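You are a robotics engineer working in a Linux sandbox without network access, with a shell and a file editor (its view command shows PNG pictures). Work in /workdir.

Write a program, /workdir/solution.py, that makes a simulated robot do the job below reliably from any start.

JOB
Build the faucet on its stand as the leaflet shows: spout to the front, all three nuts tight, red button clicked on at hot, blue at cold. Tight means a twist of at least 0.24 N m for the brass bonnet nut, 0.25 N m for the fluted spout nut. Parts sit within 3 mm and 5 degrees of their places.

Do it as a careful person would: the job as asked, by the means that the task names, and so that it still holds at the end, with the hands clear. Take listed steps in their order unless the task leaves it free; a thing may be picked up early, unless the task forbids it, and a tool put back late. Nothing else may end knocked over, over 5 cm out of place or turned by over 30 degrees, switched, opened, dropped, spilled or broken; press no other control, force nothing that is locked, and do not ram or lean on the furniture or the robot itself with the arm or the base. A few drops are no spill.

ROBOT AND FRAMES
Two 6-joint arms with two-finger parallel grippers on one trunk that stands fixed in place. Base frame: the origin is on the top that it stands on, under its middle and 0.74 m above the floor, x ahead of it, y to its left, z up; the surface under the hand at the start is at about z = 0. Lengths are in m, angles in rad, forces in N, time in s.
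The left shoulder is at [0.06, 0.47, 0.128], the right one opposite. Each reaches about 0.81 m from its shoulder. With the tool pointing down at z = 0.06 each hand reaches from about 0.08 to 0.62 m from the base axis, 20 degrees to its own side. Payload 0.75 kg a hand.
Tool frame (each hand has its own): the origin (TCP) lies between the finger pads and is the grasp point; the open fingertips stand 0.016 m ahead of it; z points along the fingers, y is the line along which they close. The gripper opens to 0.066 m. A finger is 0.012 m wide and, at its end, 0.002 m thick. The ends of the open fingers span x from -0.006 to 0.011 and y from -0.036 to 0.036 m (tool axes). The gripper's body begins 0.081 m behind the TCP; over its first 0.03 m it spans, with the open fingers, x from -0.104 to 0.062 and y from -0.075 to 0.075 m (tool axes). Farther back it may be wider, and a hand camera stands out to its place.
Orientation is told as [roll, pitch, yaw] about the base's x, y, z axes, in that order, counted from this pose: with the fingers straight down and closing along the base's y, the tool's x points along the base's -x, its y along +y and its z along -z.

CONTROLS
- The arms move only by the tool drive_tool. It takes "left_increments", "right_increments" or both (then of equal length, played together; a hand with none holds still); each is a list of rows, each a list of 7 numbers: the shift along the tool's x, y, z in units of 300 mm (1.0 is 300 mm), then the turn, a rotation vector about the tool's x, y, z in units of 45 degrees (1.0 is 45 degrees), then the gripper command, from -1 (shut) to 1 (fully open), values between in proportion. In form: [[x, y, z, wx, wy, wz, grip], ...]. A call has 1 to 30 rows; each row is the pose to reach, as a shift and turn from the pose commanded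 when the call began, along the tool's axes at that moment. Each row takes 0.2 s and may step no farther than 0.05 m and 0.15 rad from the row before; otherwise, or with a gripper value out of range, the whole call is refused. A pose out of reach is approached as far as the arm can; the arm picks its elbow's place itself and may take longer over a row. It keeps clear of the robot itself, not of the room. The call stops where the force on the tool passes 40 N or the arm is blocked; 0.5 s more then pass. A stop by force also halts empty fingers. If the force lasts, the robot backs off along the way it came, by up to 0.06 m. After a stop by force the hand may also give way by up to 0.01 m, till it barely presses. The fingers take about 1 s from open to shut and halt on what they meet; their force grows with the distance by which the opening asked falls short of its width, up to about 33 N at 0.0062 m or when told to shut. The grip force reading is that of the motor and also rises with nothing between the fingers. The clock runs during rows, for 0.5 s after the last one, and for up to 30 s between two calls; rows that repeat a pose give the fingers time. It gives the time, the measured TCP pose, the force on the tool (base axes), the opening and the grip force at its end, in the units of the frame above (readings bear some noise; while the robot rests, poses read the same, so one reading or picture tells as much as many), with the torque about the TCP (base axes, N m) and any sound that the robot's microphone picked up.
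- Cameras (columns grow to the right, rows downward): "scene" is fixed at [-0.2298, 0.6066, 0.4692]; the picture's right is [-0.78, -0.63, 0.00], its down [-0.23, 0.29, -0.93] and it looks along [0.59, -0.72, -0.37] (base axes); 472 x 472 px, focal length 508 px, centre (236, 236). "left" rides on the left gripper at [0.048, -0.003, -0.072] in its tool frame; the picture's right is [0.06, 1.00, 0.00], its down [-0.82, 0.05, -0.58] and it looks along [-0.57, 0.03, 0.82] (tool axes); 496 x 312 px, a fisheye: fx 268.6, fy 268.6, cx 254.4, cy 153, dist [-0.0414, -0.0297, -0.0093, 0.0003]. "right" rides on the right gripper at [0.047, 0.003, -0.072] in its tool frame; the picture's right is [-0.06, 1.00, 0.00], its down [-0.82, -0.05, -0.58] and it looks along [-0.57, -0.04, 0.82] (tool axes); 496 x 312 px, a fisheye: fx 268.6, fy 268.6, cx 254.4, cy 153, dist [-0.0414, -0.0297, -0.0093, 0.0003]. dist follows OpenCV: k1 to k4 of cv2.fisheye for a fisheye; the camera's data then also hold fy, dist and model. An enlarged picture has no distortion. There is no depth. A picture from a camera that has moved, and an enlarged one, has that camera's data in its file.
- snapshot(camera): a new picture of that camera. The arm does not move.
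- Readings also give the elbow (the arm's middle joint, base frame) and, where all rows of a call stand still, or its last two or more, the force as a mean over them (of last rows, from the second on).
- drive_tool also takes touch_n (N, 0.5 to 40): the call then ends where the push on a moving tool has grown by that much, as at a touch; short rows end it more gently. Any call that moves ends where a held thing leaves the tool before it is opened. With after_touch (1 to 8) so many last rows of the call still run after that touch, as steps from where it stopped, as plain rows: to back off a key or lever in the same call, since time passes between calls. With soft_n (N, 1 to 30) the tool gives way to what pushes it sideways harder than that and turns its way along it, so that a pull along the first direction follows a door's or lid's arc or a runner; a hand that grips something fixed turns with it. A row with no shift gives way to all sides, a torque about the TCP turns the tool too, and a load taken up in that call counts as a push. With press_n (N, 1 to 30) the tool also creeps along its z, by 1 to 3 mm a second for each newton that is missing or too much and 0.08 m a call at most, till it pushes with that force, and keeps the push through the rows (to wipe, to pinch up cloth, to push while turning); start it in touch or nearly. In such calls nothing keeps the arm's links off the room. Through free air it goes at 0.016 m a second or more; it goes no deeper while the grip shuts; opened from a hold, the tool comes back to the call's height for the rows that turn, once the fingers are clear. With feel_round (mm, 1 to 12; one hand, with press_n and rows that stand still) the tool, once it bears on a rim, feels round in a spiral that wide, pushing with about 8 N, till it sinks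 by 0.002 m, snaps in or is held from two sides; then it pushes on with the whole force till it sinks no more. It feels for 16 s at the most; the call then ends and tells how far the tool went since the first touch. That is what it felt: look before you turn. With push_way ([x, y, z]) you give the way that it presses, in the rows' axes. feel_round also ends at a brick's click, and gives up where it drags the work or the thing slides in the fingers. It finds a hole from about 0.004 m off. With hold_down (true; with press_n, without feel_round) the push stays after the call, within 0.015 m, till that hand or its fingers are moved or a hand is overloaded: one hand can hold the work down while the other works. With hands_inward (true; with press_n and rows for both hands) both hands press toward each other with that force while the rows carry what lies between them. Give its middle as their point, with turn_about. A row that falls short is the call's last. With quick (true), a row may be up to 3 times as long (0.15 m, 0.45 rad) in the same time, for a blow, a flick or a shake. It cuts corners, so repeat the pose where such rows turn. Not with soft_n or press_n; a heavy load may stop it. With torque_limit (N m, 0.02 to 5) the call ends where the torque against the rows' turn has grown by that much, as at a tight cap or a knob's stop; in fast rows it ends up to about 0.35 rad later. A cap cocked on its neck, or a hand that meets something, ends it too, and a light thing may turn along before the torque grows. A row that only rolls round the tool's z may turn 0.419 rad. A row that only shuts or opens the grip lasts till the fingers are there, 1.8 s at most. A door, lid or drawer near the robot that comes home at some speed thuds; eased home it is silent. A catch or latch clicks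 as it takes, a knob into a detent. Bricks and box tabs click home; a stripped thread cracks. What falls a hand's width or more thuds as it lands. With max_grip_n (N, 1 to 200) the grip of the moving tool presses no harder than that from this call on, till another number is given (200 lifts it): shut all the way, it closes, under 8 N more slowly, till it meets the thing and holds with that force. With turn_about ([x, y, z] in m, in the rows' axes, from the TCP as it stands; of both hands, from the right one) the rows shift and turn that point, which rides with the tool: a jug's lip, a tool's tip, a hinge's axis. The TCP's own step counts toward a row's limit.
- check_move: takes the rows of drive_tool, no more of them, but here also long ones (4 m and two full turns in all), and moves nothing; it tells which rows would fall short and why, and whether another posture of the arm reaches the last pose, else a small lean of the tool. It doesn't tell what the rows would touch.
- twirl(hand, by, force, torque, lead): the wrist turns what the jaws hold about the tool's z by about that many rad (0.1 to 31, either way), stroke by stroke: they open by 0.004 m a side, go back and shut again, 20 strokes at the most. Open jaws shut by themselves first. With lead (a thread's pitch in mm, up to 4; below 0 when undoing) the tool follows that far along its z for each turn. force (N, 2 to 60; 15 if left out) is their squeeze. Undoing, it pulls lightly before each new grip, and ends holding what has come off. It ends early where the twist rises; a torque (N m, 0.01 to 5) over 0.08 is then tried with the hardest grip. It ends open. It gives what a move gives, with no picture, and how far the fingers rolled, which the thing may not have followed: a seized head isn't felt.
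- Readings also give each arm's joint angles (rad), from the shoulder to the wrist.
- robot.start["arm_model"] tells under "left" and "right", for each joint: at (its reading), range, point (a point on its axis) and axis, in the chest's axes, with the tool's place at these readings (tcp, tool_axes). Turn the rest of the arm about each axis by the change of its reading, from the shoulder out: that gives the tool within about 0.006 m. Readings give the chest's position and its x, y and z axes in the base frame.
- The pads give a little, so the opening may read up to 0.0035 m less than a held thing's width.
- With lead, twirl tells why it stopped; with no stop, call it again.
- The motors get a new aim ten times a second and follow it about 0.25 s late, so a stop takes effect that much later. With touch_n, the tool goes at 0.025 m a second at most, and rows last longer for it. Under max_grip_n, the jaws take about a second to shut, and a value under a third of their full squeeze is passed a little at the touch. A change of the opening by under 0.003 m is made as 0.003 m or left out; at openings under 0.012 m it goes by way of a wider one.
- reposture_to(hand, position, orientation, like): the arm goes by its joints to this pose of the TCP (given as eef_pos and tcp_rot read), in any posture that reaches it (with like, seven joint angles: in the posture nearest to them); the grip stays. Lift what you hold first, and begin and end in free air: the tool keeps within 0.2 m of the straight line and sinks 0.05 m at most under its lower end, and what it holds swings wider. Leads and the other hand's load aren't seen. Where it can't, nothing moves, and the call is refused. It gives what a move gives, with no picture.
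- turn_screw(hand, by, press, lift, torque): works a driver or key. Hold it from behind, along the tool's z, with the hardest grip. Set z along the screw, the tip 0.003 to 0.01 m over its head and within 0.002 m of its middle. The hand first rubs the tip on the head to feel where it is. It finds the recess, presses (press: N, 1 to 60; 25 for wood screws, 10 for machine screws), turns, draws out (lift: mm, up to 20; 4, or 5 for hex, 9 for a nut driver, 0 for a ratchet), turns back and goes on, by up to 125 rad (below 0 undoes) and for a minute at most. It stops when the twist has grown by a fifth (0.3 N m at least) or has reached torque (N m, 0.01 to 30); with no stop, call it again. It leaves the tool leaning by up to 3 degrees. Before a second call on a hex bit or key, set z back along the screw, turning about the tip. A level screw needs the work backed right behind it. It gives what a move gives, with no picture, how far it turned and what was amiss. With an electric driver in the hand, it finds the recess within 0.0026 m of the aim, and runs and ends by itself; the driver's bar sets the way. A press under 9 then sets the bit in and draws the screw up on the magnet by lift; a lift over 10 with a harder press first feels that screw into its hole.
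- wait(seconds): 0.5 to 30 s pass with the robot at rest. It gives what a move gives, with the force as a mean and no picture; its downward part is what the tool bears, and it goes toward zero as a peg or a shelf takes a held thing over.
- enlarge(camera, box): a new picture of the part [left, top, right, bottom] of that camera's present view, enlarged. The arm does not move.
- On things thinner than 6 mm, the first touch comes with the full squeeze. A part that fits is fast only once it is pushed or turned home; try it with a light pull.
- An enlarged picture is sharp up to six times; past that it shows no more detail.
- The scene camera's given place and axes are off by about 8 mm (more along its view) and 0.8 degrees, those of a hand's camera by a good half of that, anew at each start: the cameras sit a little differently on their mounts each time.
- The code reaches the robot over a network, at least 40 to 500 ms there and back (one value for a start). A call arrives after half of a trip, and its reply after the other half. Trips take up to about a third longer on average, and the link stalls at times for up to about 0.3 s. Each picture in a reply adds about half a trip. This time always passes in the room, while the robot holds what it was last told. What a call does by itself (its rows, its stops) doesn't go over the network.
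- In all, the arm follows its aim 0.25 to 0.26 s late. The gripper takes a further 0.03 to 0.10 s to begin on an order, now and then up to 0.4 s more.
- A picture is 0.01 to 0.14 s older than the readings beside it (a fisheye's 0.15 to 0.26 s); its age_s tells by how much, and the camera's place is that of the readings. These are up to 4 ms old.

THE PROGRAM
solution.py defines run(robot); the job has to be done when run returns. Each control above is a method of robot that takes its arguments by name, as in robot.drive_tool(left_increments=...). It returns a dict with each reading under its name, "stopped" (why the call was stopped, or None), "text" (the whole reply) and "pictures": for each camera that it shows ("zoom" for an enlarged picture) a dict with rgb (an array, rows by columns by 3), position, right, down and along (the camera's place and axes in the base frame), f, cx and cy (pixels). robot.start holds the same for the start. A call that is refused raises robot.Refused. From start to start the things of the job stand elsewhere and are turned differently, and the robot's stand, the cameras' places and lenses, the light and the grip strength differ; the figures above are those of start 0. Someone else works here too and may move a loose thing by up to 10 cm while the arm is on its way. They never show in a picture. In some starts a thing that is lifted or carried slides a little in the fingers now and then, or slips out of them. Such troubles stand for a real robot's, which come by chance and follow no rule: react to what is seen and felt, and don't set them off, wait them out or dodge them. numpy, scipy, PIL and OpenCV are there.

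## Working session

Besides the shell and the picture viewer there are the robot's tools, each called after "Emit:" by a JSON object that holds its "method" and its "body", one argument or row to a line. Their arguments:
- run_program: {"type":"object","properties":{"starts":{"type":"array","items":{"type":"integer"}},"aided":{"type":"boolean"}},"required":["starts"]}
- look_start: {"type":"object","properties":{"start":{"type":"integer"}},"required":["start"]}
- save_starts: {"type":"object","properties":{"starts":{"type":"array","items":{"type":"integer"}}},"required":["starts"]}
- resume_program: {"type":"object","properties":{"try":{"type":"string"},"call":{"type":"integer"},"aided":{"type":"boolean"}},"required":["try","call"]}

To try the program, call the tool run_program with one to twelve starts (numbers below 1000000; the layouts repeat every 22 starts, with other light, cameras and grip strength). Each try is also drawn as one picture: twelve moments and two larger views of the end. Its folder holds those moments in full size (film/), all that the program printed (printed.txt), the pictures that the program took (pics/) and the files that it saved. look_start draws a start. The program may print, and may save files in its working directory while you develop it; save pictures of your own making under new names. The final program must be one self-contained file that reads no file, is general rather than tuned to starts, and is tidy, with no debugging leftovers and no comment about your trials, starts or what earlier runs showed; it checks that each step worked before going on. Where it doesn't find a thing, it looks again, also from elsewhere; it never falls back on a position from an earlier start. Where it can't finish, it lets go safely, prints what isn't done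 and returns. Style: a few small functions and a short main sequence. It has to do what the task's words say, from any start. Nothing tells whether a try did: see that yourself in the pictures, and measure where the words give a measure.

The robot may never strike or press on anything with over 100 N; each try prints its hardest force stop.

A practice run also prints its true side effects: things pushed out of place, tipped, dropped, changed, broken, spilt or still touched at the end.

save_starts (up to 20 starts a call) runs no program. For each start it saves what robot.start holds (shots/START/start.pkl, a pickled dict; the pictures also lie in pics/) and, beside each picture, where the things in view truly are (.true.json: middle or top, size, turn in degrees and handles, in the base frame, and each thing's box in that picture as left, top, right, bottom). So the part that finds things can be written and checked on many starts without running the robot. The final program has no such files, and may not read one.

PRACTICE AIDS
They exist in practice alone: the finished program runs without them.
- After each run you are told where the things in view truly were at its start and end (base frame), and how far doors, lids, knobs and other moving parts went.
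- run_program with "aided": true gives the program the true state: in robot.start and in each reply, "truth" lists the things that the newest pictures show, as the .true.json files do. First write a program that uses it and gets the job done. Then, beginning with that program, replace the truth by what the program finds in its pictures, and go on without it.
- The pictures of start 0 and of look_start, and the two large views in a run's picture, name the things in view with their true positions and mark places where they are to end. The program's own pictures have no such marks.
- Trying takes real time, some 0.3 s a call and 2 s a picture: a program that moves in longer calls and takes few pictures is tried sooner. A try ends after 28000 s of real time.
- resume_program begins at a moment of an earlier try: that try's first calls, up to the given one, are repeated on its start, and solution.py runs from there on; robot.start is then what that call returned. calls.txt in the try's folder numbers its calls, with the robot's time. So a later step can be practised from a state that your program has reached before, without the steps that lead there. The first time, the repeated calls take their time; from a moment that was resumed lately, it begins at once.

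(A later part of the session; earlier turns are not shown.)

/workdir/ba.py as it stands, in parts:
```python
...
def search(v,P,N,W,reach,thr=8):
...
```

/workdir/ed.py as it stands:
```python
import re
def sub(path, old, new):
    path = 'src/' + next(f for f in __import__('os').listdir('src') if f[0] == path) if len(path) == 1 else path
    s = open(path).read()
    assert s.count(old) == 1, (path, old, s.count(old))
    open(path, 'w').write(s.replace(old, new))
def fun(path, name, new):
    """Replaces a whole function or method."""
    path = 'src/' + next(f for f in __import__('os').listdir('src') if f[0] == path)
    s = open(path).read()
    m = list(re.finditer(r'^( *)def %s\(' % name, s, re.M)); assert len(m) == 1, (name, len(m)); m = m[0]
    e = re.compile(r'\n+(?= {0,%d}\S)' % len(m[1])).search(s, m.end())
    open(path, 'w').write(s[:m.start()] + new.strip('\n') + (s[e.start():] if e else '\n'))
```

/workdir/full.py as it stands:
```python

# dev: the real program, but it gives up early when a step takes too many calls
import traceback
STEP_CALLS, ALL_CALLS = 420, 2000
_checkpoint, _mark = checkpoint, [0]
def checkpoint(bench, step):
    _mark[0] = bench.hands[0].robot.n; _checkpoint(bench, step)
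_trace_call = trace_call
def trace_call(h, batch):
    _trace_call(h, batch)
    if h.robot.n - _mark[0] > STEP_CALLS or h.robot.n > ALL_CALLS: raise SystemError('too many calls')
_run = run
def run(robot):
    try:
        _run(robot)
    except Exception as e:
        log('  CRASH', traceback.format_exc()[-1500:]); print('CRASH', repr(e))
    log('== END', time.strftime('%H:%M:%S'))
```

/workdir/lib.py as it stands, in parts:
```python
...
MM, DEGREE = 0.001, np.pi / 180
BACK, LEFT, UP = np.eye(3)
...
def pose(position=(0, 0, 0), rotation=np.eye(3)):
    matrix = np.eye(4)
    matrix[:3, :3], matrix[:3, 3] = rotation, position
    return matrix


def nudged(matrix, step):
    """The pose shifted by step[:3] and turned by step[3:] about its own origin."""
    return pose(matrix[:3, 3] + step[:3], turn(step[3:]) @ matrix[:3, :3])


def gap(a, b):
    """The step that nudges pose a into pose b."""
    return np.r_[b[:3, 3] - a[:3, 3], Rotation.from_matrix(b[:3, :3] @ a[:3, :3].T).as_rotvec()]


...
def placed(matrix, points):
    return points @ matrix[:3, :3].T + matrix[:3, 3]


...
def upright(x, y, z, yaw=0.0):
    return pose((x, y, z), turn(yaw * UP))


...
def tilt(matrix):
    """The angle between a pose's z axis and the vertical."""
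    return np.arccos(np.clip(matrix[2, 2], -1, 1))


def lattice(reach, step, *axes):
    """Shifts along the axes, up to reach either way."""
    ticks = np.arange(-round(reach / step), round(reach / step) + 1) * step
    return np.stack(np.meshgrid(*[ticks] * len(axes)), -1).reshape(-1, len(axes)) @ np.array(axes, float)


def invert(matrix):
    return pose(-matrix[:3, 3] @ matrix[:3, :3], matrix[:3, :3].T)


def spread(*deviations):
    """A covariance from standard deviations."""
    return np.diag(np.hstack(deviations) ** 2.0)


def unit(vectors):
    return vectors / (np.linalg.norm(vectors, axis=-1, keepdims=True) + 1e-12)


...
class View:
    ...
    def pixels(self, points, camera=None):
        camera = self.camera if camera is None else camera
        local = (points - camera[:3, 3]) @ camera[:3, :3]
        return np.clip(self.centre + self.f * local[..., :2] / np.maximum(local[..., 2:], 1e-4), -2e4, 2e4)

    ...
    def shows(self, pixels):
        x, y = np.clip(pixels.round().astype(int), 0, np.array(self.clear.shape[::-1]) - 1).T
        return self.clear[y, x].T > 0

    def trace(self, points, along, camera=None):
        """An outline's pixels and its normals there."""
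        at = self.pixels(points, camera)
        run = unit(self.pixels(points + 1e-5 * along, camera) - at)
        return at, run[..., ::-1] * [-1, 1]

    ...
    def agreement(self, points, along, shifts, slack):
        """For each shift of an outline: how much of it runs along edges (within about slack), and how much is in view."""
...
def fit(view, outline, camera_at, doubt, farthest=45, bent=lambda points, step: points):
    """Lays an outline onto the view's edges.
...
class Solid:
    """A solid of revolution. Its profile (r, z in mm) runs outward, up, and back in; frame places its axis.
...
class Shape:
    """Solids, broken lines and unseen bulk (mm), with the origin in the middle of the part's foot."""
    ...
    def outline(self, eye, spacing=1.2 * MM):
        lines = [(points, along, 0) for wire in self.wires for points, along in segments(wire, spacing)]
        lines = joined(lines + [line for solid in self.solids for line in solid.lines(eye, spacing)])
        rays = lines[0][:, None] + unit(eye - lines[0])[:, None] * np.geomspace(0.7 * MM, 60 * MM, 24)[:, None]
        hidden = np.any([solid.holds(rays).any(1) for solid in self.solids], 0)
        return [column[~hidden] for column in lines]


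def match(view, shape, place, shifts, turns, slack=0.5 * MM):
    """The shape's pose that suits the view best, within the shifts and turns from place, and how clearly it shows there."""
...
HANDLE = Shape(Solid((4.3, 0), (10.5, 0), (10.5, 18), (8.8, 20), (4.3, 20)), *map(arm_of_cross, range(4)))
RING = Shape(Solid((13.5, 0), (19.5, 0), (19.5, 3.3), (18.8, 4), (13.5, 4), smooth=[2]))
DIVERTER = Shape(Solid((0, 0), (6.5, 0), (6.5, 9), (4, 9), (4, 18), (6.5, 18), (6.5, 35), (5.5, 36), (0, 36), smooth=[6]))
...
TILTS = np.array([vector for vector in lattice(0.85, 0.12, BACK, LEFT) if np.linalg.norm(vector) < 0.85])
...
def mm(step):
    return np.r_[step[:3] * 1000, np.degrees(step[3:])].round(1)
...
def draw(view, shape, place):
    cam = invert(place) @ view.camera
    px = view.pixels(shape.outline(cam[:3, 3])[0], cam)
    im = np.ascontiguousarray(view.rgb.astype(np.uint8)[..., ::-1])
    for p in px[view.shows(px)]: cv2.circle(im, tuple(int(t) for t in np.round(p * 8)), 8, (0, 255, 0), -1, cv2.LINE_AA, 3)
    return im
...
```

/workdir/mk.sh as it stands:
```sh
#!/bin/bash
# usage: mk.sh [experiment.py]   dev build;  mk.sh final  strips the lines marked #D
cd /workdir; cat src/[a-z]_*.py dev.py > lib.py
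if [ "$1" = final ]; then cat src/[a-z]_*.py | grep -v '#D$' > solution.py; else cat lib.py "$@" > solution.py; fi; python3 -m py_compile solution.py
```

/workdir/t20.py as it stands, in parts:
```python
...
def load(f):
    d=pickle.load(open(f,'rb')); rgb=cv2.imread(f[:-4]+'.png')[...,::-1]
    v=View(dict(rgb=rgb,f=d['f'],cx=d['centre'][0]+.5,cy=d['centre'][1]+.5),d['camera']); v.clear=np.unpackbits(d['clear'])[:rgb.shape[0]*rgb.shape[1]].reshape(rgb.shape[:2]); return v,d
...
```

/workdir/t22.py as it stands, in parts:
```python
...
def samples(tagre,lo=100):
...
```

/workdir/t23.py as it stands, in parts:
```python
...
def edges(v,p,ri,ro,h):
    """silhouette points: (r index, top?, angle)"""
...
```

```bash
cd /workdir; python3 - <<'E'
import json,glob
f=glob.glob('shots/*/pics/*scene*.true.json')[0]; t=json.load(open(f)); t=t['things'] if isinstance(t,dict) else t
for x in t: print(x['name'],x.get('size'),x.get('foot_top_z'),x['centre'])
E
cat > t24.py <<'E'
from t22 import *
from scipy.optimize import least_squares
T=np.arange(72)*np.pi/36; OUT=np.c_[np.cos(T),np.sin(T),0*T]
D=[]
for name,v,dd,dt,t,w in samples('held',25):
    p=dd['place']
    if t>1 or tilt(p)>0.03 or w<38.7: continue
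    ray=p[:3,3]-v.eye; p=pose(p[:3,3]+ray*dt[2]*MM/ray[2],p[:3,:3]); eye=placed(invert(p),v.eye)
    e=np.array([(i,(OUT[k]@eye-r)*(1-2*i)<0,k) for i,r in enumerate((.0195,.0135)) for k in range(72) if abs(OUT[k]@eye-r)>.008],int)
    c=e[:,0]*2+e[:,1]
    def pts(x,e=e,c=c): x=np.reshape(x,(4,2)); return (OUT[e[:,2]]*x[c,:1]+x[c,1:]*UP)*MM
    x0=[19.46,.5,19.46,3.5,13.58,.5,13.58,3.5]
    at,n=v.trace(placed(p,pts(x0)),np.cross(UP,OUT[e[:,2]])*(1-2*e[:,:1])@p[:3,:3].T)
    off,s=v.edges(at,n,np.full((len(at),3),-0.6),np.full(len(at),7.)); ok=v.shows(at)&(s>12)
    def res(x): return np.r_[(((v.pixels(placed(nudged(p,np.r_[x[:2],0,0,0,0]*MM),pts(x[2:])))-at)*n).sum(1)-off)[ok],3*(x[3::2].mean()-2)]
    r=least_squares(res,[0,0,*x0],loss='soft_l1',f_scale=.3); D.append(np.r_[r.x[2:],np.median(abs(r.fun))])
D=np.array(D); print(len(D),np.median(D,0),D.std(0))
E
python3 t24.py
```

```text
chrome deck plate [0.26, 0.056, 0.014] [0.012, 0.026] [0.409, -0.08, 0.019]
valve cartridge [0.024, 0.024, 0.07] [0.012, 0.082] [0.246, 0.115, 0.047]
fiber gasket [0.025, 0.025, 0.003] [0.02, 0.023] [0.246, 0.172, 0.022]
chrome dome [0.05, 0.05, 0.038] [0.012, 0.05] [0.316, 0.128, 0.031]
cross handle [0.062, 0.062, 0.02] [-0.003, 0.026] [0.174, 0.233, 0.011]
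spout seal ring [0.039, 0.039, 0.004] [0.02, 0.024] [0.44, -0.325, 0.022]
valve cartridge [0.024, 0.024, 0.07] [0.012, 0.082] [0.246, -0.275, 0.047]
fiber gasket [0.025, 0.025, 0.003] [0.02, 0.023] [0.246, -0.332, 0.022]
chrome dome [0.05, 0.05, 0.038] [0.012, 0.05] [0.316, -0.288, 0.031]
cross handle [0.062, 0.062, 0.02] [0.012, 0.032] [0.329, -0.378, 0.022]
spout seal ring [0.039, 0.039, 0.004] [0.02, 0.024] [0.44, -0.395, 0.022]
swing spout [0.04, 0.192, 0.072] [0.003, 0.086] [0.439, 0.169, 0.045]
spray diverter [0.013, 0.013, 0.036] [0.0, 0.036] [0.386, -0.437, 0.018]
brass bonnet nut [0.032, 0.037, 0.022] [0.012, 0.034] [0.252, 0.235, 0.023]
red index button [0.021, 0.021, 0.014] [0.012, 0.026] [0.382, 0.185, 0.019]
brass bonnet nut [0.032, 0.037, 0.022] [0.012, 0.034] [0.252, -0.395, 0.023]
127 [19.47  0.88 19.36  3.22 13.65  0.08 13.64  3.89  0.11] [0.31 0.94 0.22 0.4  0.13 0.41 0.57 0.8  0.05]
```

```bash
cd /workdir; cp -r src src_bak5; python3 - <<'E'
from ed import *
sub('b',"RING = Shape(Solid((13.5, 0), (19.5, 0), (19.5, 3.3), (18.8, 4), (13.5, 4), smooth=[2]))",
"RING = Shape(Solid((13.65, 0), (18.6, 0), (19.4, 0.8), (19.4, 3.2), (18.6, 4), (13.65, 4), smooth=(2, 3), plain=(1, 4)))")
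E
./mk.sh full.py; python3 t21.py 'seal ring' | cut -c1-110
```

```text
start56 k071 true [-0.6 -0.6  1.5] fit [ 0.   0.2 -0.6] 0.56 [-0.  -0.  -0.4  0.4  0.9] t 3
start56 k081 true [ 0.2  0.3 -0.3] fit [-0.1 -0.3 -0.1] 0.75 [-0.2 -0.3  0.1 -0.4  0. ] t 0
start56 k089 true [ 0.6  1.1 -3.4] fit [ 0.5  0.8 -1.2] 0.82 [ 0.5  0.8 -1.3  0.1 -0. ] t 1
start57 k035 true [-0.5 -0.7 -0.3] fit [-0.4 -0.4  0.4] 0.85 [-0.4 -0.4  0.4 -0.   0.2] t 0
start57 k075 true [ 0.2  0.7 -1.5] fit [ 0.9  1.  -1.5] 0.66 [ 0.8  0.9 -1.4  0.   1.1] t 1
start58 k034 true [-1.6 -0.4  0.4] fit [-0.8 -0.6  1.2] 0.81 [-0.8 -0.5  1.1  0.2 -0.1] t 1
start58 k042 true [-1.  -0.2  0.1] fit [ 0.4 -0.   0. ] 0.46 [ 0.6  0.1 -0.5  1.7  1. ] t 2
start59 k064 true [-0.2  0.9 -1.8] fit [ 0.3  0.4 -0.5] 0.80 [ 0.2  0.3 -0.5 -0.2  0.2] t 0
start59 k072 true [-0.1  1.4 -2.1] fit [ 0.9  1.3 -1.4] 0.76 [ 0.9  1.3 -1.4 -0.   0.4] t 0
start60 k055 true [-1.5 -0.5  0.9] fit [-0.7 -0.6  1. ] 0.72 [-0.6 -0.6  1.   0.1 -0.1] t 0
start60 k080 true [-1.4 -0.8  0.3] fit [-0.8 -0.5  0.7] 0.74 [-0.7 -0.4  0.6  0.1 -0.2] t 0
start61 k034 true [-1.3 -0.7  0.7] fit [-0.6 -1.2  1.2] 0.92 [-0.6 -1.1  1.2  0.1 -0.1] t 0
start61 k042 true [-0.6  0.3 -0.1] fit [-0.3 -0.5  0.4] 0.84 [-0.3 -0.5  0.5 -0.3 -0. ] t 0
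start62 k049 true [-1.2  0.5  0.2] fit [-0.5 -0.8  0.6] 0.91 [-0.5 -0.7  0.5  0.2 -0.2] t 0
start62 k057 true [-1.3  0.7 -0.1] fit [-0.2 -0.3  0.1] 0.84 [-0.2 -0.3  0.1 -0.1 -0.2] t 0
start63 k034 true [-0.1  0.1 -0.8] fit [0.2 0.1 0.2] 0.90 [ 0.1  0.   0.2 -0.2 -0.1] t 0
start63 k042 true [-0.2  1.4 -2.6] fit [ 0.5  1.1 -1.7] 0.28 [ 0.4  1.  -2.3  5.1 -4.3] t 7
start64 k081 true [-0.9 -0.2  0.5] fit [-0.6 -0.6  1. ] 0.82 [-0.5 -0.5  0.9  0.2 -0.1] t 0
start65 k081 true [-2.3  1.   0.1] fit [-0.7 -0.5  0.8] 0.82 [-0.7 -0.5  0.8  0.1  0.3] t 0
start65 k089 true [-1.5  1.6 -0.2] fit [ 0.2  0.1 -0.1] 0.82 [ 0.2  0.1  0.  -0.2  0.1] t 1
start66 k034 true [-0.2 -0.1 -0.6] fit [-0.7 -0.9  0.6] 0.54 [-0.3 -0.3  0.1  1.5 -0.6] t 1
start66 k042 true [-1.3 -0.4  0.5] fit [-0.6 -0.6  0.8] 0.82 [-0.6 -0.6  0.7  0.2 -0.1] t 0
start67 k048 true [-2.3  4.3 -1.3] fit [ 0.3  0.4 -0.7] 0.86 [ 0.3  0.4 -0.7 -0.   0. ] t 0
start67 k077 true [-2.9  3.1 -0.8] fit [-0.3 -0.4  0.3] 0.81 [-0.3 -0.4  0.3 -0.   0.1] t 0
start68 k034 true [-1.5  0.5 -0.3] fit [-0.7 -0.6  0.6] 0.63 [-0.6 -0.5  0.5  0.4 -0.2] t 0
start68 k060 true [-1.7  0.8 -1.2] fit [-0.2 -0.2  0.4] 0.27 [ 0.3  0.4 -1.   1.8 -2.5] t 3
start70 k049 true [-1.6 -0.8  0.5] fit [-0.7 -0.6  0.6] 0.83 [-0.6 -0.5  0.5  0.2 -0.1] t 0
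start70 k057 true [-0.5  0.3 -0.6] fit [ 0.4  0.3 -0.6] 0.76 [ 0.3  0.3 -0.5 -0.1  0.4] t 0
start71 k034 true [-0.8  0.9 -0.4] fit [ 0.2  0.3 -0.2] 0.79 [ 0.2  0.3 -0.1  0.1  0.3] t 0
start71 k042 true [-0.4  0.9 -0.7] fit [0.2 0.1 0.1] 0.81 [ 0.1  0.   0.1 -0.2  0.4] t 1
start72 k034 true [ 0.1 -0.2 -0. ] fit [-0.1 -0.3  0. ] 0.89 [-0.1 -0.3  0.   0.1  0.2] t 0
start72 k084 true [ 0.1  0.2 -1.1] fit [ 0.3  0.3 -0.4] 0.86 [ 0.2  0.2 -0.3 -0.3 -0.1] t 0
start73 k077 true [-0.6 -0.2  0.3] fit [-0.5 -0.6  0.5] 0.84 [-0.5 -0.5  0.4  0.1 -0. ] t 0
start73 k138 true [-0.3  0.9 -1. ] fit [ 0.4  0.4 -0.8] 0.77 [ 0.4  0.5 -0.9  0.4 -0.2] t 0
start74 k034 true [-1.5 -0.2 -0.4] fit [-0.4 -0.5  0.4] 0.79 [-0.4 -0.5  0.4 -0.2 -0.1] t 0
start74 k042 true [-0.1  0.8 -0.8] fit [ 0.3  0.3 -0.3] 0.78 [ 0.3  0.3 -0.3 -0.1  0. ] t 0
start75 k034 true [-1.5 -0.8  1.3] fit [-0.6 -0.8  1.2] 0.70 [-0.5 -0.7  1.   0.6  0.4] t 1
start75 k042 true [-1.4 -0.1  0.7] fit [-0.7 -0.7  1.4] 0.80 [-0.8 -0.7  1.4 -0.1  0.1] t 0
start75 k079 true [ 0.4  1.5 -1.6] fit [ 1.9  1.4 -3.2] 0.38 [ 2.3  1.8 -4.5  2.3 -2. ] t 0
start76 k049 true [-0.8 -0.8  0.2] fit [-0.5 -0.7  0.5] 0.89 [-0.4 -0.6  0.3  0.3 -0.3] t 1
start78 k035 true [ 0.6  1.5 -1. ] fit [ 0.3  0.3 -0.5] 0.86 [ 0.3  0.3 -0.5 -0.  -0.1] t 1
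start78 k043 true [ 1.1  1.3 -1. ] fit [ 0.3  0.3 -0.6] 0.82 [ 0.3  0.3 -0.6  0.4  0.4] t 1
start79 k035 true [-0.5  0.5 -0.7] fit [0.2 0.2 0. ] 0.86 [ 0.1  0.2  0.1 -0.2  0.2] t 1
start79 k043 true [-1.6  0.4  0.4] fit [-0.4 -0.4  0.4] 0.77 [-0.4 -0.4  0.4 -0.1  0.2] t 0
start80 k034 true [-0.   1.2 -1.4] fit [-0.6 -1.   1.2] 0.30 [ 0.3  0.6 -1.2 -0.  -4. ] t 4
start80 k042 true [-1.5 -0.3  1. ] fit [-0.5 -0.6  0.8] 0.71 [-0.4 -0.6  0.7 -0.3 -0.5] t 1
start81 k078 true [ 0.4  0.9 -0.9] fit [ 0.3  0.3 -0.4] 0.91 [ 0.3  0.4 -0.5 -0.  -0.3] t 0
start81 k086 true [-0.1  0.4 -1.6] fit [ 0.4  0.5 -1. ] 0.79 [ 0.4  0.5 -1.1  0.1 -0. ] t 0
seal ring 48 dz -0.44 0.99 | free -0.47 0.73 | +tilt -0.32 0.72 | xy [0.85 0.98] [0.69 0.86] [0.7  0.83]
```

```bash
cd /workdir; cat > t25.py <<'E'
import sys,glob,re,pickle; from lib import *
from t20 import load
rows=[]
for d in sorted(glob.glob('runs/06[01]_start*')+glob.glob('runs/059_start*')):
    L=open(d+'/dev.log').read().split('\n'); posts=[]; held=[]
    for l in L:
        m=re.search(r'pre seal ring (k\d+) \((\S+) (\S+) 112.0 .*TRUE d\[([^\]]*)\] z(\d+) y\S+ t(\d+)',l)
        if m and int(m[6])<4: posts.append(np.array([m[2],m[3]],float)+np.array(m[4].split(),float)[:2])
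        m=re.search(r'held seal ring (k\d+) \((\S+) (\S+) (\S+) .*TRUE d\[([^\]]*)\] z\S+ y\S+ t(\d+)',l)
        if m and 130<float(m[4])<145 and abs(float(m[2]))<6: held.append(m)
    if not posts: continue
    post=np.mean(posts,0)
    for m in held:
        dt=np.array(m[5].split(),float); v,dd=load(glob.glob(d+'/'+m[1]+'*.pkl')[0]); p0=dd['place']
        way=unit((p0[:3,3]-v.eye)[:2]); R=np.array([way,[-way[1],way[0]]])
        p,c=match(v,RING,dd['guess'],lattice(3*MM,.5*MM,BACK,LEFT),np.zeros((1,3)))
        px=v.f*0.5*MM/np.linalg.norm(p[:3,3]-v.eye)
        step,_,share=fit(v,RING.outline,lambda more: invert(nudged(p,more))@v.camera,spread([2*MM]*3,.05,.05,1e-4),farthest=2*px+1); q=nudged(p,step)
        e=[R@(dt[:2]-mm(gap(p0,x))[:2]-post) for x in (p0,p,q)]
        rows.append(np.r_[e[0],e[1],e[2]]); print(d[9:],m[1],*[x.round(1) for x in e],'c %.2f sh %.2f'%(c,share),mm(step)[2:5],'t',m[6])
R=np.array(rows); print(R.mean(0),R.std(0))
E
python3 t25.py
```

```text
start56 k036 [-110.2 -230.7] [-109.7 -232. ] [-112.1 -233.5] c 0.01 sh 0.08 [-4.5  2.7  4.9] t 13
start56 k071 [-2.2 -0.4] [-2.  -0.3] [-2.2 -0.4] c 0.33 sh 0.62 [-0.4  0.4  0.9] t 3
start56 k081 [-0.9 -0.8] [-0.6 -0.7] [-0.5 -0.8] c 0.33 sh 0.76 [ 0.1 -0.4  0. ] t 0
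start56 k089 [-0.  -0.7] [-0.2 -1. ] [-1.  -0.7] c 0.28 sh 0.81 [-1.3  0.1 -0. ] t 1
start57 k035 [-1.  -0.7] [-0.5 -0.8] [-0.4 -0.8] c 0.37 sh 0.86 [ 0.4 -0.   0.2] t 0
start57 k075 [ 0.6 -0.5] [-0.4 -0.2] [-0.6 -0.4] c 0.27 sh 0.77 [-1.4  0.   1.1] t 1
start58 k034 [-0.7  0. ] [-0.3  0.1] [ 0.2 -0. ] c 0.33 sh 0.82 [ 1.1  0.2 -0.1] t 1
start58 k042 [-0.1 -0.2] [-0.4  0.1] [-0.7  0.1] c 0.32 sh 0.76 [-0.5  1.7  1. ] t 2
start59 k064 [ 0.8 -0.5] [ 0.6 -0.5] [ 0.4 -0.5] c 0.34 sh 0.80 [-0.5 -0.2  0.2] t 0
start59 k072 [ 1.3 -0.3] [0.3 0. ] [-0.3 -0.3] c 0.28 sh 0.76 [-1.4 -0.   0.4] t 0
start60 k055 [-1.4 -0.2] [-1.2  0.1] [-0.6 -0.1] c 0.34 sh 0.71 [ 1.   0.1 -0.1] t 0
start60 k080 [-1.5 -0.5] [-1.  -0.5] [-0.7 -0.6] c 0.35 sh 0.71 [ 0.6  0.1 -0.2] t 0
start61 k034 [-0.3  0.2] [0.  0.6] [0.9 0.2] c 0.30 sh 0.92 [ 1.2  0.1 -0.1] t 0
start61 k042 [0.9 0. ] [ 1.3 -0. ] [ 1.5 -0. ] c 0.32 sh 0.84 [ 0.4 -0.3 -0. ] t 0
start62 k049 [-0.1  0.2] [0.5 0.2] [0.8 0.1] c 0.38 sh 0.92 [ 0.4  0.2 -0.2] t 0
start62 k057 [-0.   0.4] [0.4 0.4] [0.4 0.4] c 0.36 sh 0.85 [ 0.1 -0.1 -0.2] t 0
start63 k034 [-0.1 -0.6] [-0.2 -0.5] [-0.1 -0.6] c 0.42 sh 0.89 [ 0.2 -0.2 -0.1] t 0
start63 k042 [1.  0.2] [ 1.1 -0.4] [-0.1 -0.1] c 0.31 sh 0.91 [-2.4  5.1 -4.4] t 7
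start64 k073 [1.5 1. ] [1.  0.6] [0.5 0.6] c 0.21 sh 0.80 [-2.5  4.7 -7.1] t 9
start64 k081 [-0.1 -0.2] [ 0.4 -0.2] [ 0.6 -0.2] c 0.31 sh 0.83 [ 0.9  0.2 -0.1] t 0
start65 k081 [-0.5 -0.9] [-0.2 -0.8] [ 0.3 -1. ] c 0.30 sh 0.82 [0.8 0.1 0.3] t 0
start65 k089 [ 0.5 -1. ] [ 0.3 -1. ] [ 0.3 -1. ] c 0.31 sh 0.82 [ 0.  -0.2  0.1] t 1
start66 k034 [ 0.1 -0.3] [ 0.8 -0.3] [ 0.5 -0.4] c 0.31 sh 0.90 [ 0.1  1.5 -0.6] t 1
start66 k042 [-0.8  0.5] [-0.3  0.3] [0.1 0.3] c 0.32 sh 0.81 [ 0.7  0.1 -0.1] t 0
start67 k048 [1.9 0.4] [1.8 0.4] [1.4 0.4] c 0.37 sh 0.86 [-0.6 -0.   0. ] t 0
start67 k077 [0.6 0.2] [0.9 0.2] [1.1 0.2] c 0.37 sh 0.84 [ 0.3 -0.   0.1] t 0
start68 k034 [-1.7 -0.4] [-1.2 -0.4] [-0.9 -0.4] c 0.39 sh 0.61 [ 0.5  0.4 -0.2] t 0
start68 k060 [-1.6 -0. ] [-1.8 -0.1] [-2.1 -0.1] c 0.34 sh 0.68 [-1.   1.8 -2.6] t 3
start70 k049 [-1.3 -0.6] [-0.8 -0.6] [-0.5 -0.6] c 0.38 sh 0.83 [ 0.5  0.2 -0.1] t 0
start70 k057 [ 0.3 -0.5] [ 0.1 -0.5] [-0.1 -0.5] c 0.37 sh 0.74 [-0.5 -0.1  0.4] t 0
start71 k034 [0.5 0.1] [0.2 0.1] [0.1 0. ] c 0.38 sh 0.75 [-0.1  0.1  0.3] t 0
start71 k042 [ 0.7 -0.2] [ 0.5 -0.1] [ 0.7 -0.1] c 0.37 sh 0.79 [ 0.1 -0.2  0.4] t 1
start72 k034 [-0.1 -0.2] [ 0.2 -0.1] [ 0.2 -0.1] c 0.33 sh 0.89 [0.  0.1 0.2] t 0
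start72 k084 [0.2 0. ] [0.1 0.1] [-0.1  0.1] c 0.32 sh 0.86 [-0.3 -0.3 -0.1] t 0
start73 k077 [-0.2 -0.8] [ 0.3 -0.8] [ 0.5 -0.8] c 0.37 sh 0.84 [ 0.4  0.1 -0. ] t 0
start73 k138 [ 0.8 -0.3] [ 0.7 -0.2] [ 0.2 -0.3] c 0.32 sh 0.80 [-0.9  0.4 -0.2] t 0
start74 k034 [-0.6  1.3] [-0.1  1.2] [0.1 1.3] c 0.34 sh 0.79 [ 0.4 -0.2 -0.1] t 0
start74 k042 [1.1 0.8] [0.7 0.9] [0.6 0.8] c 0.32 sh 0.78 [-0.3 -0.1  0. ] t 0
start75 k034 [-2.3 -0.2] [-1.9 -0. ] [-1.5 -0.1] c 0.32 sh 0.80 [1.  0.6 0.4] t 1
start75 k042 [-1.7  0.2] [-1.3  0.1] [-0.7  0.1] c 0.31 sh 0.79 [ 1.4 -0.1  0.1] t 0
start75 k079 [0.7 0. ] [0.2 1.2] [-2.2  0.4] c 0.21 sh 0.58 [-4.5  2.4 -2. ] t 0
start78 k035 [0.5 0.2] [0.3 0.1] [0.  0.3] c 0.34 sh 0.86 [-0.5 -0.  -0.1] t 1
start78 k043 [ 0.6 -0.3] [ 0.5 -0.1] [ 0.2 -0.2] c 0.33 sh 0.87 [-0.6  0.4  0.4] t 1
start79 k035 [ 0.2 -1.1] [-0.1 -1.1] [ 0.  -1.1] c 0.36 sh 0.87 [ 0.1 -0.2  0.2] t 1
start79 k043 [-0.5 -0.3] [-0.2 -0.4] [ 0.  -0.4] c 0.34 sh 0.77 [ 0.4 -0.1  0.2] t 0
start80 k034 [0.2 0.1] [-0.1 -0.2] [-0.5 -0.1] c 0.28 sh 0.82 [-1.3 -0.  -4.1] t 4
start80 k042 [-1.9  0.1] [-1.5  0.1] [-1.2  0.2] c 0.34 sh 0.79 [ 0.7 -0.3 -0.5] t 1
start81 k078 [ 1.3 -0.2] [ 1.1 -0.2] [ 0.8 -0.2] c 0.33 sh 0.92 [-0.5 -0.  -0.3] t 0
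start81 k086 [ 0.6 -0.1] [0.5 0.1] [-0.1 -0.1] c 0.29 sh 0.79 [-1.1  0.1 -0. ] t 0
[-2.35 -4.86 -2.27 -4.84 -2.38 -4.92] [15.6  32.6  15.53 32.8  15.86 33.  ]
```

```bash
cd /workdir; cat > t26.py <<'E'
# cocked rings: search and truth
import sys,glob,re,pickle,time; from lib import *
from t20 import load
def refit(v,p):
    px=v.f*0.5*MM/np.linalg.norm(p[:3,3]-v.eye)
    step,_,share=fit(v,RING.outline,lambda more: invert(nudged(p,more))@v.camera,spread([2*MM]*3,.05,.05,1e-4),farthest=2*px+1); return nudged(p,step),share
def clar(v,at):
    points, along, _ = RING.outline(placed(invert(at), v.eye))
    a,s = v.agreement(placed(at, points), along @ at[:3, :3].T, np.zeros((1,3)), .5*MM); return (a/np.maximum(s,.3))[0]
ims=[];n=0
for d in sorted(glob.glob('runs/06[01]_start*')+glob.glob('runs/05[4-9]_start*')):
    for l in open(d+'/dev.log'):
        m=re.search(r'pre seal ring (k\d+) \((\S+) (\S+) (11\d.\d) .*TRUE d\[([^\]]*)\] z(\d+) y\S+ t(\d+)',l)
        if not m: continue
        cocked=int(m[7])>8
        n+=not cocked
        if not cocked and n%5: continue
        v,dd=load(glob.glob(d+'/'+m[1]+'*.pkl')[0]); dt=np.array(m[5].split(),float)
        p,c=match(v,RING,upright(0,0,112.3*MM),lattice(8*MM,MM,BACK,LEFT),TILTS); q,sh=refit(v,p)
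        mid=lambda p:placed(p,2*MM*UP)/MM
        tr=mid(dd['place'])+dt
        print(d[5:],m[1],'t',m[7],'true',tr.round(1),'| c %.2f t%.0f'%(c,np.degrees(tilt(p))),(mid(p)-tr).round(1),'| c %.2f sh %.2f t%.0f'%(clar(v,q),sh,np.degrees(tilt(q))),(mid(q)-tr).round(1))
        if cocked and (sh<0.5): ims.append(cv2.resize(draw(v,RING,q)[::-1,::-1],(400,400)))
ims+=[ims[0]*0]*8
cv2.imwrite('v/a.png',np.vstack([np.hstack(ims[k:k+4]) for k in (0,4)]))
E
python3 t26.py
```

```text
059_start56 k072 t 24 true [ -0.1  -0.  115.9] | c 0.38 t40 [-0.8  0.3 -2.1] | c 0.39 sh 0.44 t45 [-1.1 -0.6 -0.4]
059_start56 k073 t 24 true [ -0.1  -0.  116. ] | c 0.31 t26 [ 1.   0.6 -1.9] | c 0.36 sh 0.80 t24 [-0.4 -1.2  0.4]
059_start56 k074 t 24 true [  0.   0. 116.] | c 0.35 t29 [-0.2  0.6 -1.9] | c 0.39 sh 0.86 t24 [-0.4 -1.3  0.5]
060_start58 k035 t 0 true [-1.  0. 58.] | c 0.12 t23 [-0.1 -1.  56.1] | c 0.13 sh 0.21 t22 [ 0.  -0.7 55.6]
060_start60 k081 t 3 true [ -1.   0. 105.] | c 0.22 t38 [-0.  -0.9  8.9] | c 0.24 sh 0.27 t24 [-0.1 -0.9  8.7]
060_start63 k035 t 0 true [-1.1 -0.  58. ] | c 0.17 t23 [ 0.3 -0.9 56.1] | c 0.17 sh 0.22 t22 [ 0.3 -0.9 56.1]
060_start64 k074 t 19 true [ -1.   1. 115.] | c 0.28 t19 [ 1.  -0.7 -0.8] | c 0.27 sh 0.68 t19 [ 0.7 -1.  -0.2]
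060_start66 k035 t 0 true [ 0.  1. 58.] | c 0.11 t27 [-1.  -2.1 56.1] | c 0.14 sh 0.15 t36 [-0.3 -1.2 55. ]
060_start68 k035 t 27 true [ -2.   0. 116.] | c 0.44 t41 [ 2.7  0.6 -2.2] | c 0.42 sh 0.48 t50 [ 1.  -1.   0.2]
060_start68 k036 t 27 true [ -2.   0. 116.] | c 0.41 t30 [ 3.  1. -2.] | c 0.44 sh 0.80 t27 [ 1.4 -1.4  0.9]
060_start68 k061 t 3 true [ -1.   1. 105.] | c 0.26 t24 [ 0.1 -1.6  9.1] | c 0.28 sh 0.23 t33 [ 0.5 -1.3  8.6]
061_start72 k035 t 0 true [-0. -1. 58.] | c 0.16 t20 [-0.2  0.1 56.2] | c 0.17 sh 0.30 t20 [-0.3  0.3 55.6]
061_start74 k043 t 3 true [ -0.1   0.  105. ] | c 0.27 t21 [-0.1 -0.8  9.2] | c 0.26 sh 0.32 t23 [-0.8 -1.7 11.2]
061_start75 k043 t 24 true [ -2.  -0. 116.] | c 0.43 t20 [ 1.9 -0.2 -1.8] | c 0.40 sh 0.83 t23 [ 1.5 -0.7  0.6]
061_start75 k044 t 24 true [ -2.   0. 116.] | c 0.39 t21 [ 2.9  0.2 -1.8] | c 0.37 sh 0.40 t19 [ 2.5 -0.2 -0.4]
061_start75 k045 t 24 true [ -2.   0. 116.] | c 0.36 t31 [ 2.6  0.4 -2. ] | c 0.38 sh 0.85 t23 [ 1.2 -0.8  0.7]
061_start75 k047 t 30 true [ -1.  -1. 116.] | c 0.38 t33 [ 1.   0.7 -2.1] | c 0.38 sh 0.79 t30 [ 0.5 -1.   0.9]
061_start75 k048 t 30 true [ -1.  -1. 116.] | c 0.05 t45 [-6.3 -0.3 -2.3] | c 0.06 sh 0.20 t44 [-6.4 -0.4 -2.6]
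061_start75 k050 t 31 true [ -1.  -2. 116.] | c 0.32 t31 [ 1.7  2.6 -2. ] | c 0.34 sh 0.77 t31 [ 0.5 -0.3  0.9]
061_start75 k052 t 38 true [ -3.1   2.  116. ] | c 0.35 t36 [ 1.3 -0.1 -2.1] | c 0.35 sh 0.74 t38 [ 0.1 -0.9  0.3]
061_start75 k053 t 38 true [ -3.   2. 116.] | c 0.31 t41 [ 4.5 -2.8 -2.2] | c 0.38 sh 0.80 t38 [ 0.1 -0.4  0.8]
061_start75 k055 t 37 true [ -3.   2. 116.] | c 0.30 t40 [ 3.6 -2.8 -2.2] | c 0.31 sh 0.45 t34 [ 1.5 -1.5 -0. ]
061_start75 k057 t 33 true [ -3.   1. 116.] | c 0.31 t36 [ 5.  -2.4 -2.1] | c 0.33 sh 0.42 t30 [ 2.  -0.7  0.7]
061_start75 k080 t 35 true [  0.9   2.  116. ] | c 0.23 t19 [-1.5 -3.  -1.8] | c 0.22 sh 0.28 t23 [-2.4 -3.6  1. ]
061_start76 k050 t 40 true [ -2.  -3. 116.] | c 0.37 t12 [ 1.7  1.9 -1.8] | c 0.35 sh 0.47 t5 [1.4 1.4 1.1]
061_start76 k051 t 40 true [ -2.  -3. 116.] | c 0.38 t11 [ 1.7  2.  -1.8] | c 0.37 sh 0.48 t7 [1.2 1.4 0.7]
061_start76 k052 t 40 true [ -2.   -3.  115.9] | c 0.37 t31 [ 2.3  2.5 -1.9] | c 0.37 sh 0.41 t24 [1.  0.7 1. ]
061_start76 k054 t 40 true [ -2.  -3. 116.] | c 0.37 t36 [ 1.6  0.8 -2.1] | c 0.41 sh 0.85 t41 [ 1.4 -0.2  0.5]
061_start76 k055 t 32 true [ -1.  -2. 116.] | c 0.28 t30 [ 0.6 -0.4 -1.9] | c 0.31 sh 0.74 t32 [ 0.1 -0.5  0.6]
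061_start76 k056 t 32 true [ -1.  -2. 116.] | c 0.35 t53 [ 1.1  1.4 -2.5] | c 0.37 sh 0.49 t62 [-0.1 -1.  -0.6]
061_start76 k058 t 32 true [  0.9   1.  116. ] | c 0.31 t30 [ 2.1  0.6 -2. ] | c 0.31 sh 0.70 t32 [ 1.4 -0.4  0.5]
061_start76 k059 t 40 true [  2.   2. 116.] | c 0.22 t39 [ 1.4 -0.3 -2.1] | c 0.22 sh 0.57 t40 [ 0.6 -0.3 -0.4]
061_start76 k060 t 38 true [  1.9   2.  116. ] | c 0.22 t36 [ 1.9 -0.4 -2.1] | c 0.24 sh 0.60 t38 [ 0.3 -0.8  0. ]
061_start76 k061 t 41 true [  3.   2. 116.] | c 0.21 t42 [ 1.1 -0.2 -2.2] | c 0.21 sh 0.57 t41 [ 0.1 -0.7 -0.4]
061_start79 k036 t 0 true [-1.  1. 58.] | c 0.18 t19 [ 0.4 -1.  56.2] | c 0.18 sh 0.26 t18 [ 0.5 -0.9 55.9]
061_start81 k087 t 3 true [ -1.  -0. 105.] | c 0.24 t30 [ 0.3 -0.1  9. ] | c 0.24 sh 0.31 t30 [ 0.2 -0.3  9.6]
```

View /workdir/v/a.png

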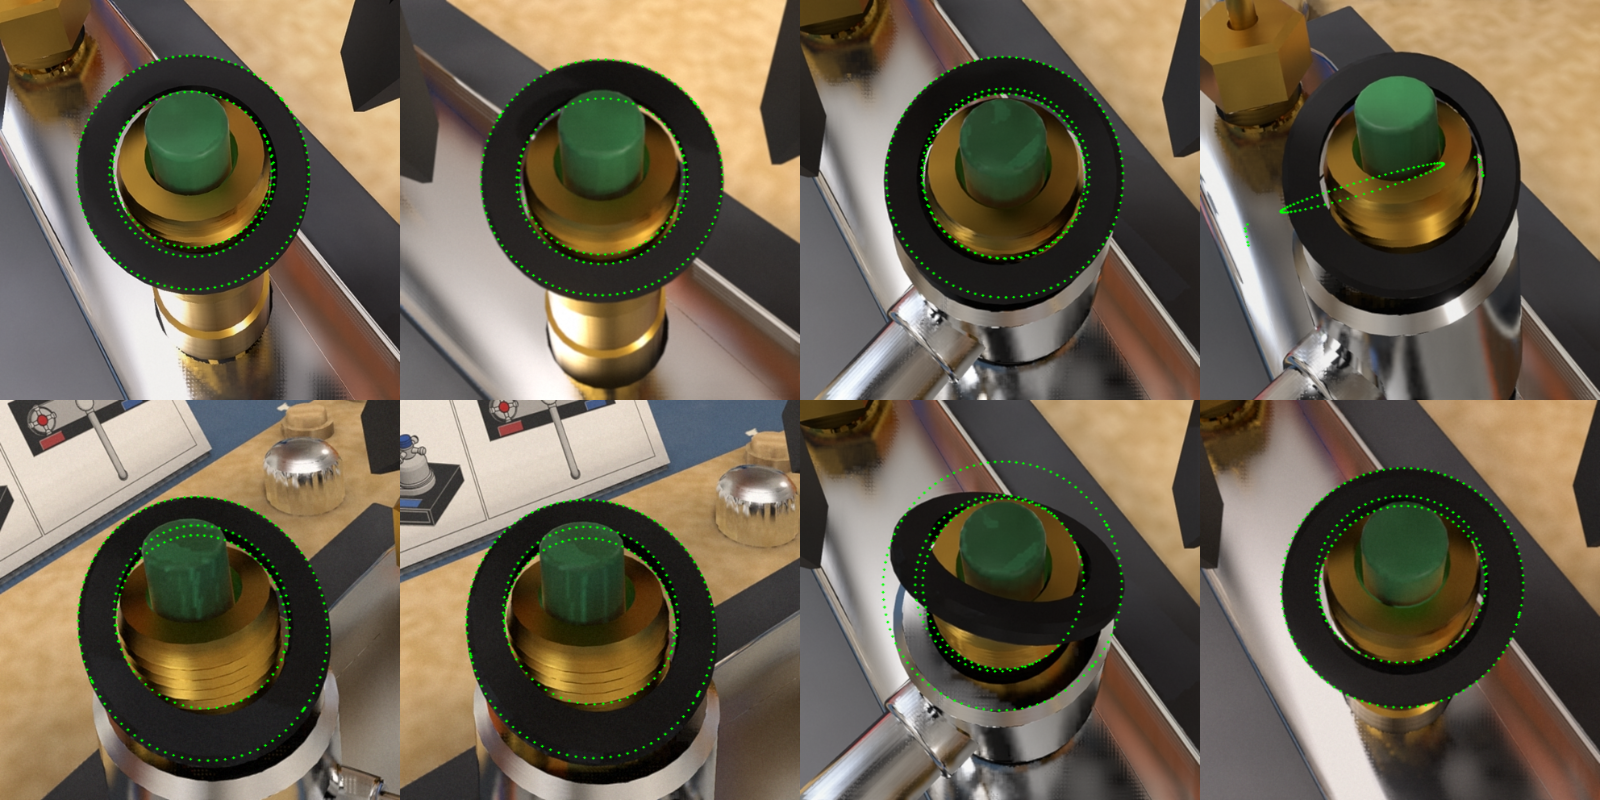

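```bash
cd /workdir; sed -i 's/upright(0,0,112.3\*MM),lattice(8\*MM,MM,BACK,LEFT)/upright(0,0,114.5*MM),lattice(5*MM,.5*MM,BACK,LEFT)/; s/n%5/n%3/' t26.py; python3 t26.py
```

```text
059_start56 k072 t 24 true [ -0.1  -0.  115.9] | c 0.43 t25 [-0.6 -0.8  0.4] | c 0.42 sh 0.90 t24 [-0.6 -1.   0.9]
059_start56 k073 t 24 true [ -0.1  -0.  116. ] | c 0.39 t39 [0.5 0.9 0.1] | c 0.39 sh 0.00 t39 [0.5 0.9 0.1]
059_start56 k074 t 24 true [  0.   0. 116.] | c 0.40 t24 [-0.4 -1.2  0.3] | c 0.39 sh 0.86 t24 [-0.4 -1.3  0.5]
059_start57 k036 t 0 true [-1.1  0.  58. ] | c 0.18 t46 [ 1.7 -1.9 57.9] | c 0.19 sh 0.20 t46 [ 1.8 -1.6 56.9]
060_start58 k043 t 3 true [ -1.   0. 105.] | c 0.24 t28 [-0.5 -2.  11.3] | c 0.24 sh 0.29 t28 [-0.5 -2.  11.4]
060_start60 k056 t 0 true [-0.  1. 58.] | c 0.12 t31 [-1.4 -2.8 58.2] | c 0.10 sh 0.22 t32 [-1.8 -3.2 59.3]
060_start61 k043 t 2 true [ -1.   0. 105.] | c 0.23 t26 [-0.1 -1.2 11.3] | c 0.22 sh 0.26 t26 [-0.3 -1.4 12.1]
060_start63 k035 t 0 true [-1.1 -0.  58. ] | c 0.16 t35 [-0.2 -1.5 58.1] | c 0.17 sh 0.31 t32 [ 0.3 -0.9 56.4]
060_start64 k074 t 19 true [ -1.   1. 115.] | c 0.22 t16 [ 0.7 -0.9  1.4] | c 0.27 sh 0.68 t19 [ 0.7 -1.  -0.2]
060_start65 k082 t 0 true [-3.  2. 58.] | c 0.12 t29 [ 1.4 -4.1 58.2] | c 0.12 sh 0.22 t29 [ 1.5 -3.9 57.9]
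060_start66 k043 t 3 true [ -1.  -1. 105.] | c 0.20 t29 [-0.5 -0.4 11.3] | c 0.18 sh 0.26 t32 [-1.1 -0.9 12.6]
060_start68 k035 t 27 true [ -2.   0. 116.] | c 0.44 t30 [ 1.2 -0.9  0.2] | c 0.44 sh 0.76 t27 [ 1.1 -1.1  0.8]
060_start68 k036 t 27 true [ -2.   0. 116.] | c 0.44 t29 [ 1.6 -1.   0.2] | c 0.44 sh 0.79 t27 [ 1.4 -1.4  0.9]
060_start68 k042 t 1 true [-1.  2. 58.] | c 0.16 t46 [-0.5 -0.8 57.9] | c 0.15 sh 0.17 t47 [-1.  -1.4 58.2]
061_start70 k058 t 3 true [ -1.1  -0.  105. ] | c 0.27 t24 [-0.4 -1.  11.3] | c 0.26 sh 0.25 t25 [-0.8 -1.4 12.8]
061_start72 k035 t 0 true [-0. -1. 58.] | c 0.15 t24 [-1.  -0.8 58.3] | c 0.17 sh 0.30 t26 [-0.4  0.8 55.1]
061_start73 k139 t 3 true [ -1.1   0.  105. ] | c 0.32 t22 [-0.1 -0.8 11.4] | c 0.32 sh 0.33 t23 [-0.2 -0.9 11.7]
061_start75 k035 t 0 true [-0.1  1.  58. ] | c 0.14 t24 [-0.7 -3.1 58.3] | c 0.14 sh 0.19 t24 [-0.7 -3.2 58.3]
061_start75 k043 t 24 true [ -2.  -0. 116.] | c 0.40 t23 [ 1.6 -0.7  0.4] | c 0.40 sh 0.84 t23 [ 1.5 -0.7  0.6]
061_start75 k044 t 24 true [ -2.   0. 116.] | c 0.40 t24 [ 1.4 -0.8  0.3] | c 0.39 sh 0.81 t23 [ 1.2 -1.1  1.4]
061_start75 k045 t 24 true [ -2.   0. 116.] | c 0.38 t24 [ 1.4 -0.5  0.3] | c 0.38 sh 0.85 t23 [ 1.2 -0.8  0.8]
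061_start75 k047 t 30 true [ -1.  -1. 116.] | c 0.38 t28 [ 0.5 -0.7  0.2] | c 0.38 sh 0.81 t30 [ 0.5 -1.   0.9]
061_start75 k048 t 30 true [ -1.  -1. 116.] | c 0.35 t28 [0.9 0.9 0.2] | c 0.36 sh 0.76 t30 [ 0.5 -0.8  1.3]
061_start75 k050 t 31 true [ -1.  -2. 116.] | c 0.18 t49 [ 1.6  2.1 -0.2] | c 0.18 sh 0.00 t49 [ 1.6  2.1 -0.2]
061_start75 k052 t 38 true [ -3.1   2.  116. ] | c 0.35 t38 [ 0.2 -0.9  0.1] | c 0.35 sh 0.76 t38 [ 0.1 -0.9  0.3]
061_start75 k053 t 38 true [ -3.   2. 116.] | c 0.38 t43 [ 0.8 -0.6 -0. ] | c 0.38 sh 0.80 t38 [ 0.1 -0.4  0.8]
061_start75 k055 t 37 true [ -3.   2. 116.] | c 0.33 t39 [ 0.3 -0.9  0.1] | c 0.33 sh 0.78 t37 [ 0.1 -0.6  0.6]
061_start75 k057 t 33 true [ -3.   1. 116.] | c 0.33 t36 [ 1.2 -0.8  0.1] | c 0.35 sh 0.79 t33 [ 0.6 -0.   1.2]
061_start75 k080 t 35 true [  0.9   2.  116. ] | c 0.23 t25 [-2.2 -3.5  0.3] | c 0.23 sh 0.29 t25 [-2.3 -3.6  0.8]
061_start76 k050 t 40 true [ -2.  -3. 116.] | c 0.36 t7 [1.5 1.5 0.4] | c 0.35 sh 0.48 t5 [1.4 1.4 1.1]
061_start76 k051 t 40 true [ -2.  -3. 116.] | c 0.37 t7 [1.2 1.5 0.4] | c 0.36 sh 0.46 t6 [1.2 1.3 1. ]
061_start76 k052 t 40 true [ -2.   -3.  115.9] | c 0.44 t38 [ 0.7 -0.1  0.1] | c 0.40 sh 0.82 t39 [ 0.5 -0.3  0.5]
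061_start76 k054 t 40 true [ -2.  -3. 116.] | c 0.38 t12 [1.6 1.6 0.5] | c 0.38 sh 0.42 t12 [1.5 1.4 0.9]
061_start76 k055 t 32 true [ -1.  -2. 116.] | c 0.33 t32 [ 0.2 -0.5  0.2] | c 0.31 sh 0.76 t32 [ 0.1 -0.5  0.6]
061_start76 k056 t 32 true [ -1.  -2. 116.] | c 0.41 t33 [ 0.6 -0.4  0.2] | c 0.41 sh 0.79 t31 [ 0.4 -0.8  0.9]
061_start76 k058 t 32 true [  0.9   1.  116. ] | c 0.32 t32 [ 1.5 -0.3  0.2] | c 0.31 sh 0.70 t32 [ 1.4 -0.4  0.5]
061_start76 k059 t 40 true [  2.   2. 116.] | c 0.22 t40 [ 0.4 -0.3  0. ] | c 0.22 sh 0.56 t40 [ 0.6 -0.3 -0.4]
061_start76 k060 t 38 true [  1.9   2.  116. ] | c 0.24 t38 [ 0.3 -0.8  0.1] | c 0.24 sh 0.61 t38 [ 0.3 -0.8  0.1]
061_start76 k061 t 41 true [  3.   2. 116.] | c 0.21 t41 [-0.1 -0.7 -0. ] | c 0.21 sh 0.56 t41 [ 0.1 -0.7 -0.4]
061_start78 k044 t 3 true [ -0.   1. 105.] | c 0.28 t27 [-1.5 -2.8 11.3] | c 0.30 sh 0.27 t26 [-1.3 -2.5 10.6]
061_start80 k035 t 0 true [ 0.  1. 58.] | c 0.15 t25 [-0.7 -3.3 58.3] | c 0.15 sh 0.23 t23 [-0.7 -3.4 58.3]
061_start81 k087 t 3 true [ -1.  -0. 105.] | c 0.26 t25 [-0.6 -0.8 11.3] | c 0.26 sh 0.30 t27 [-0.8 -1.1 12.3]
```

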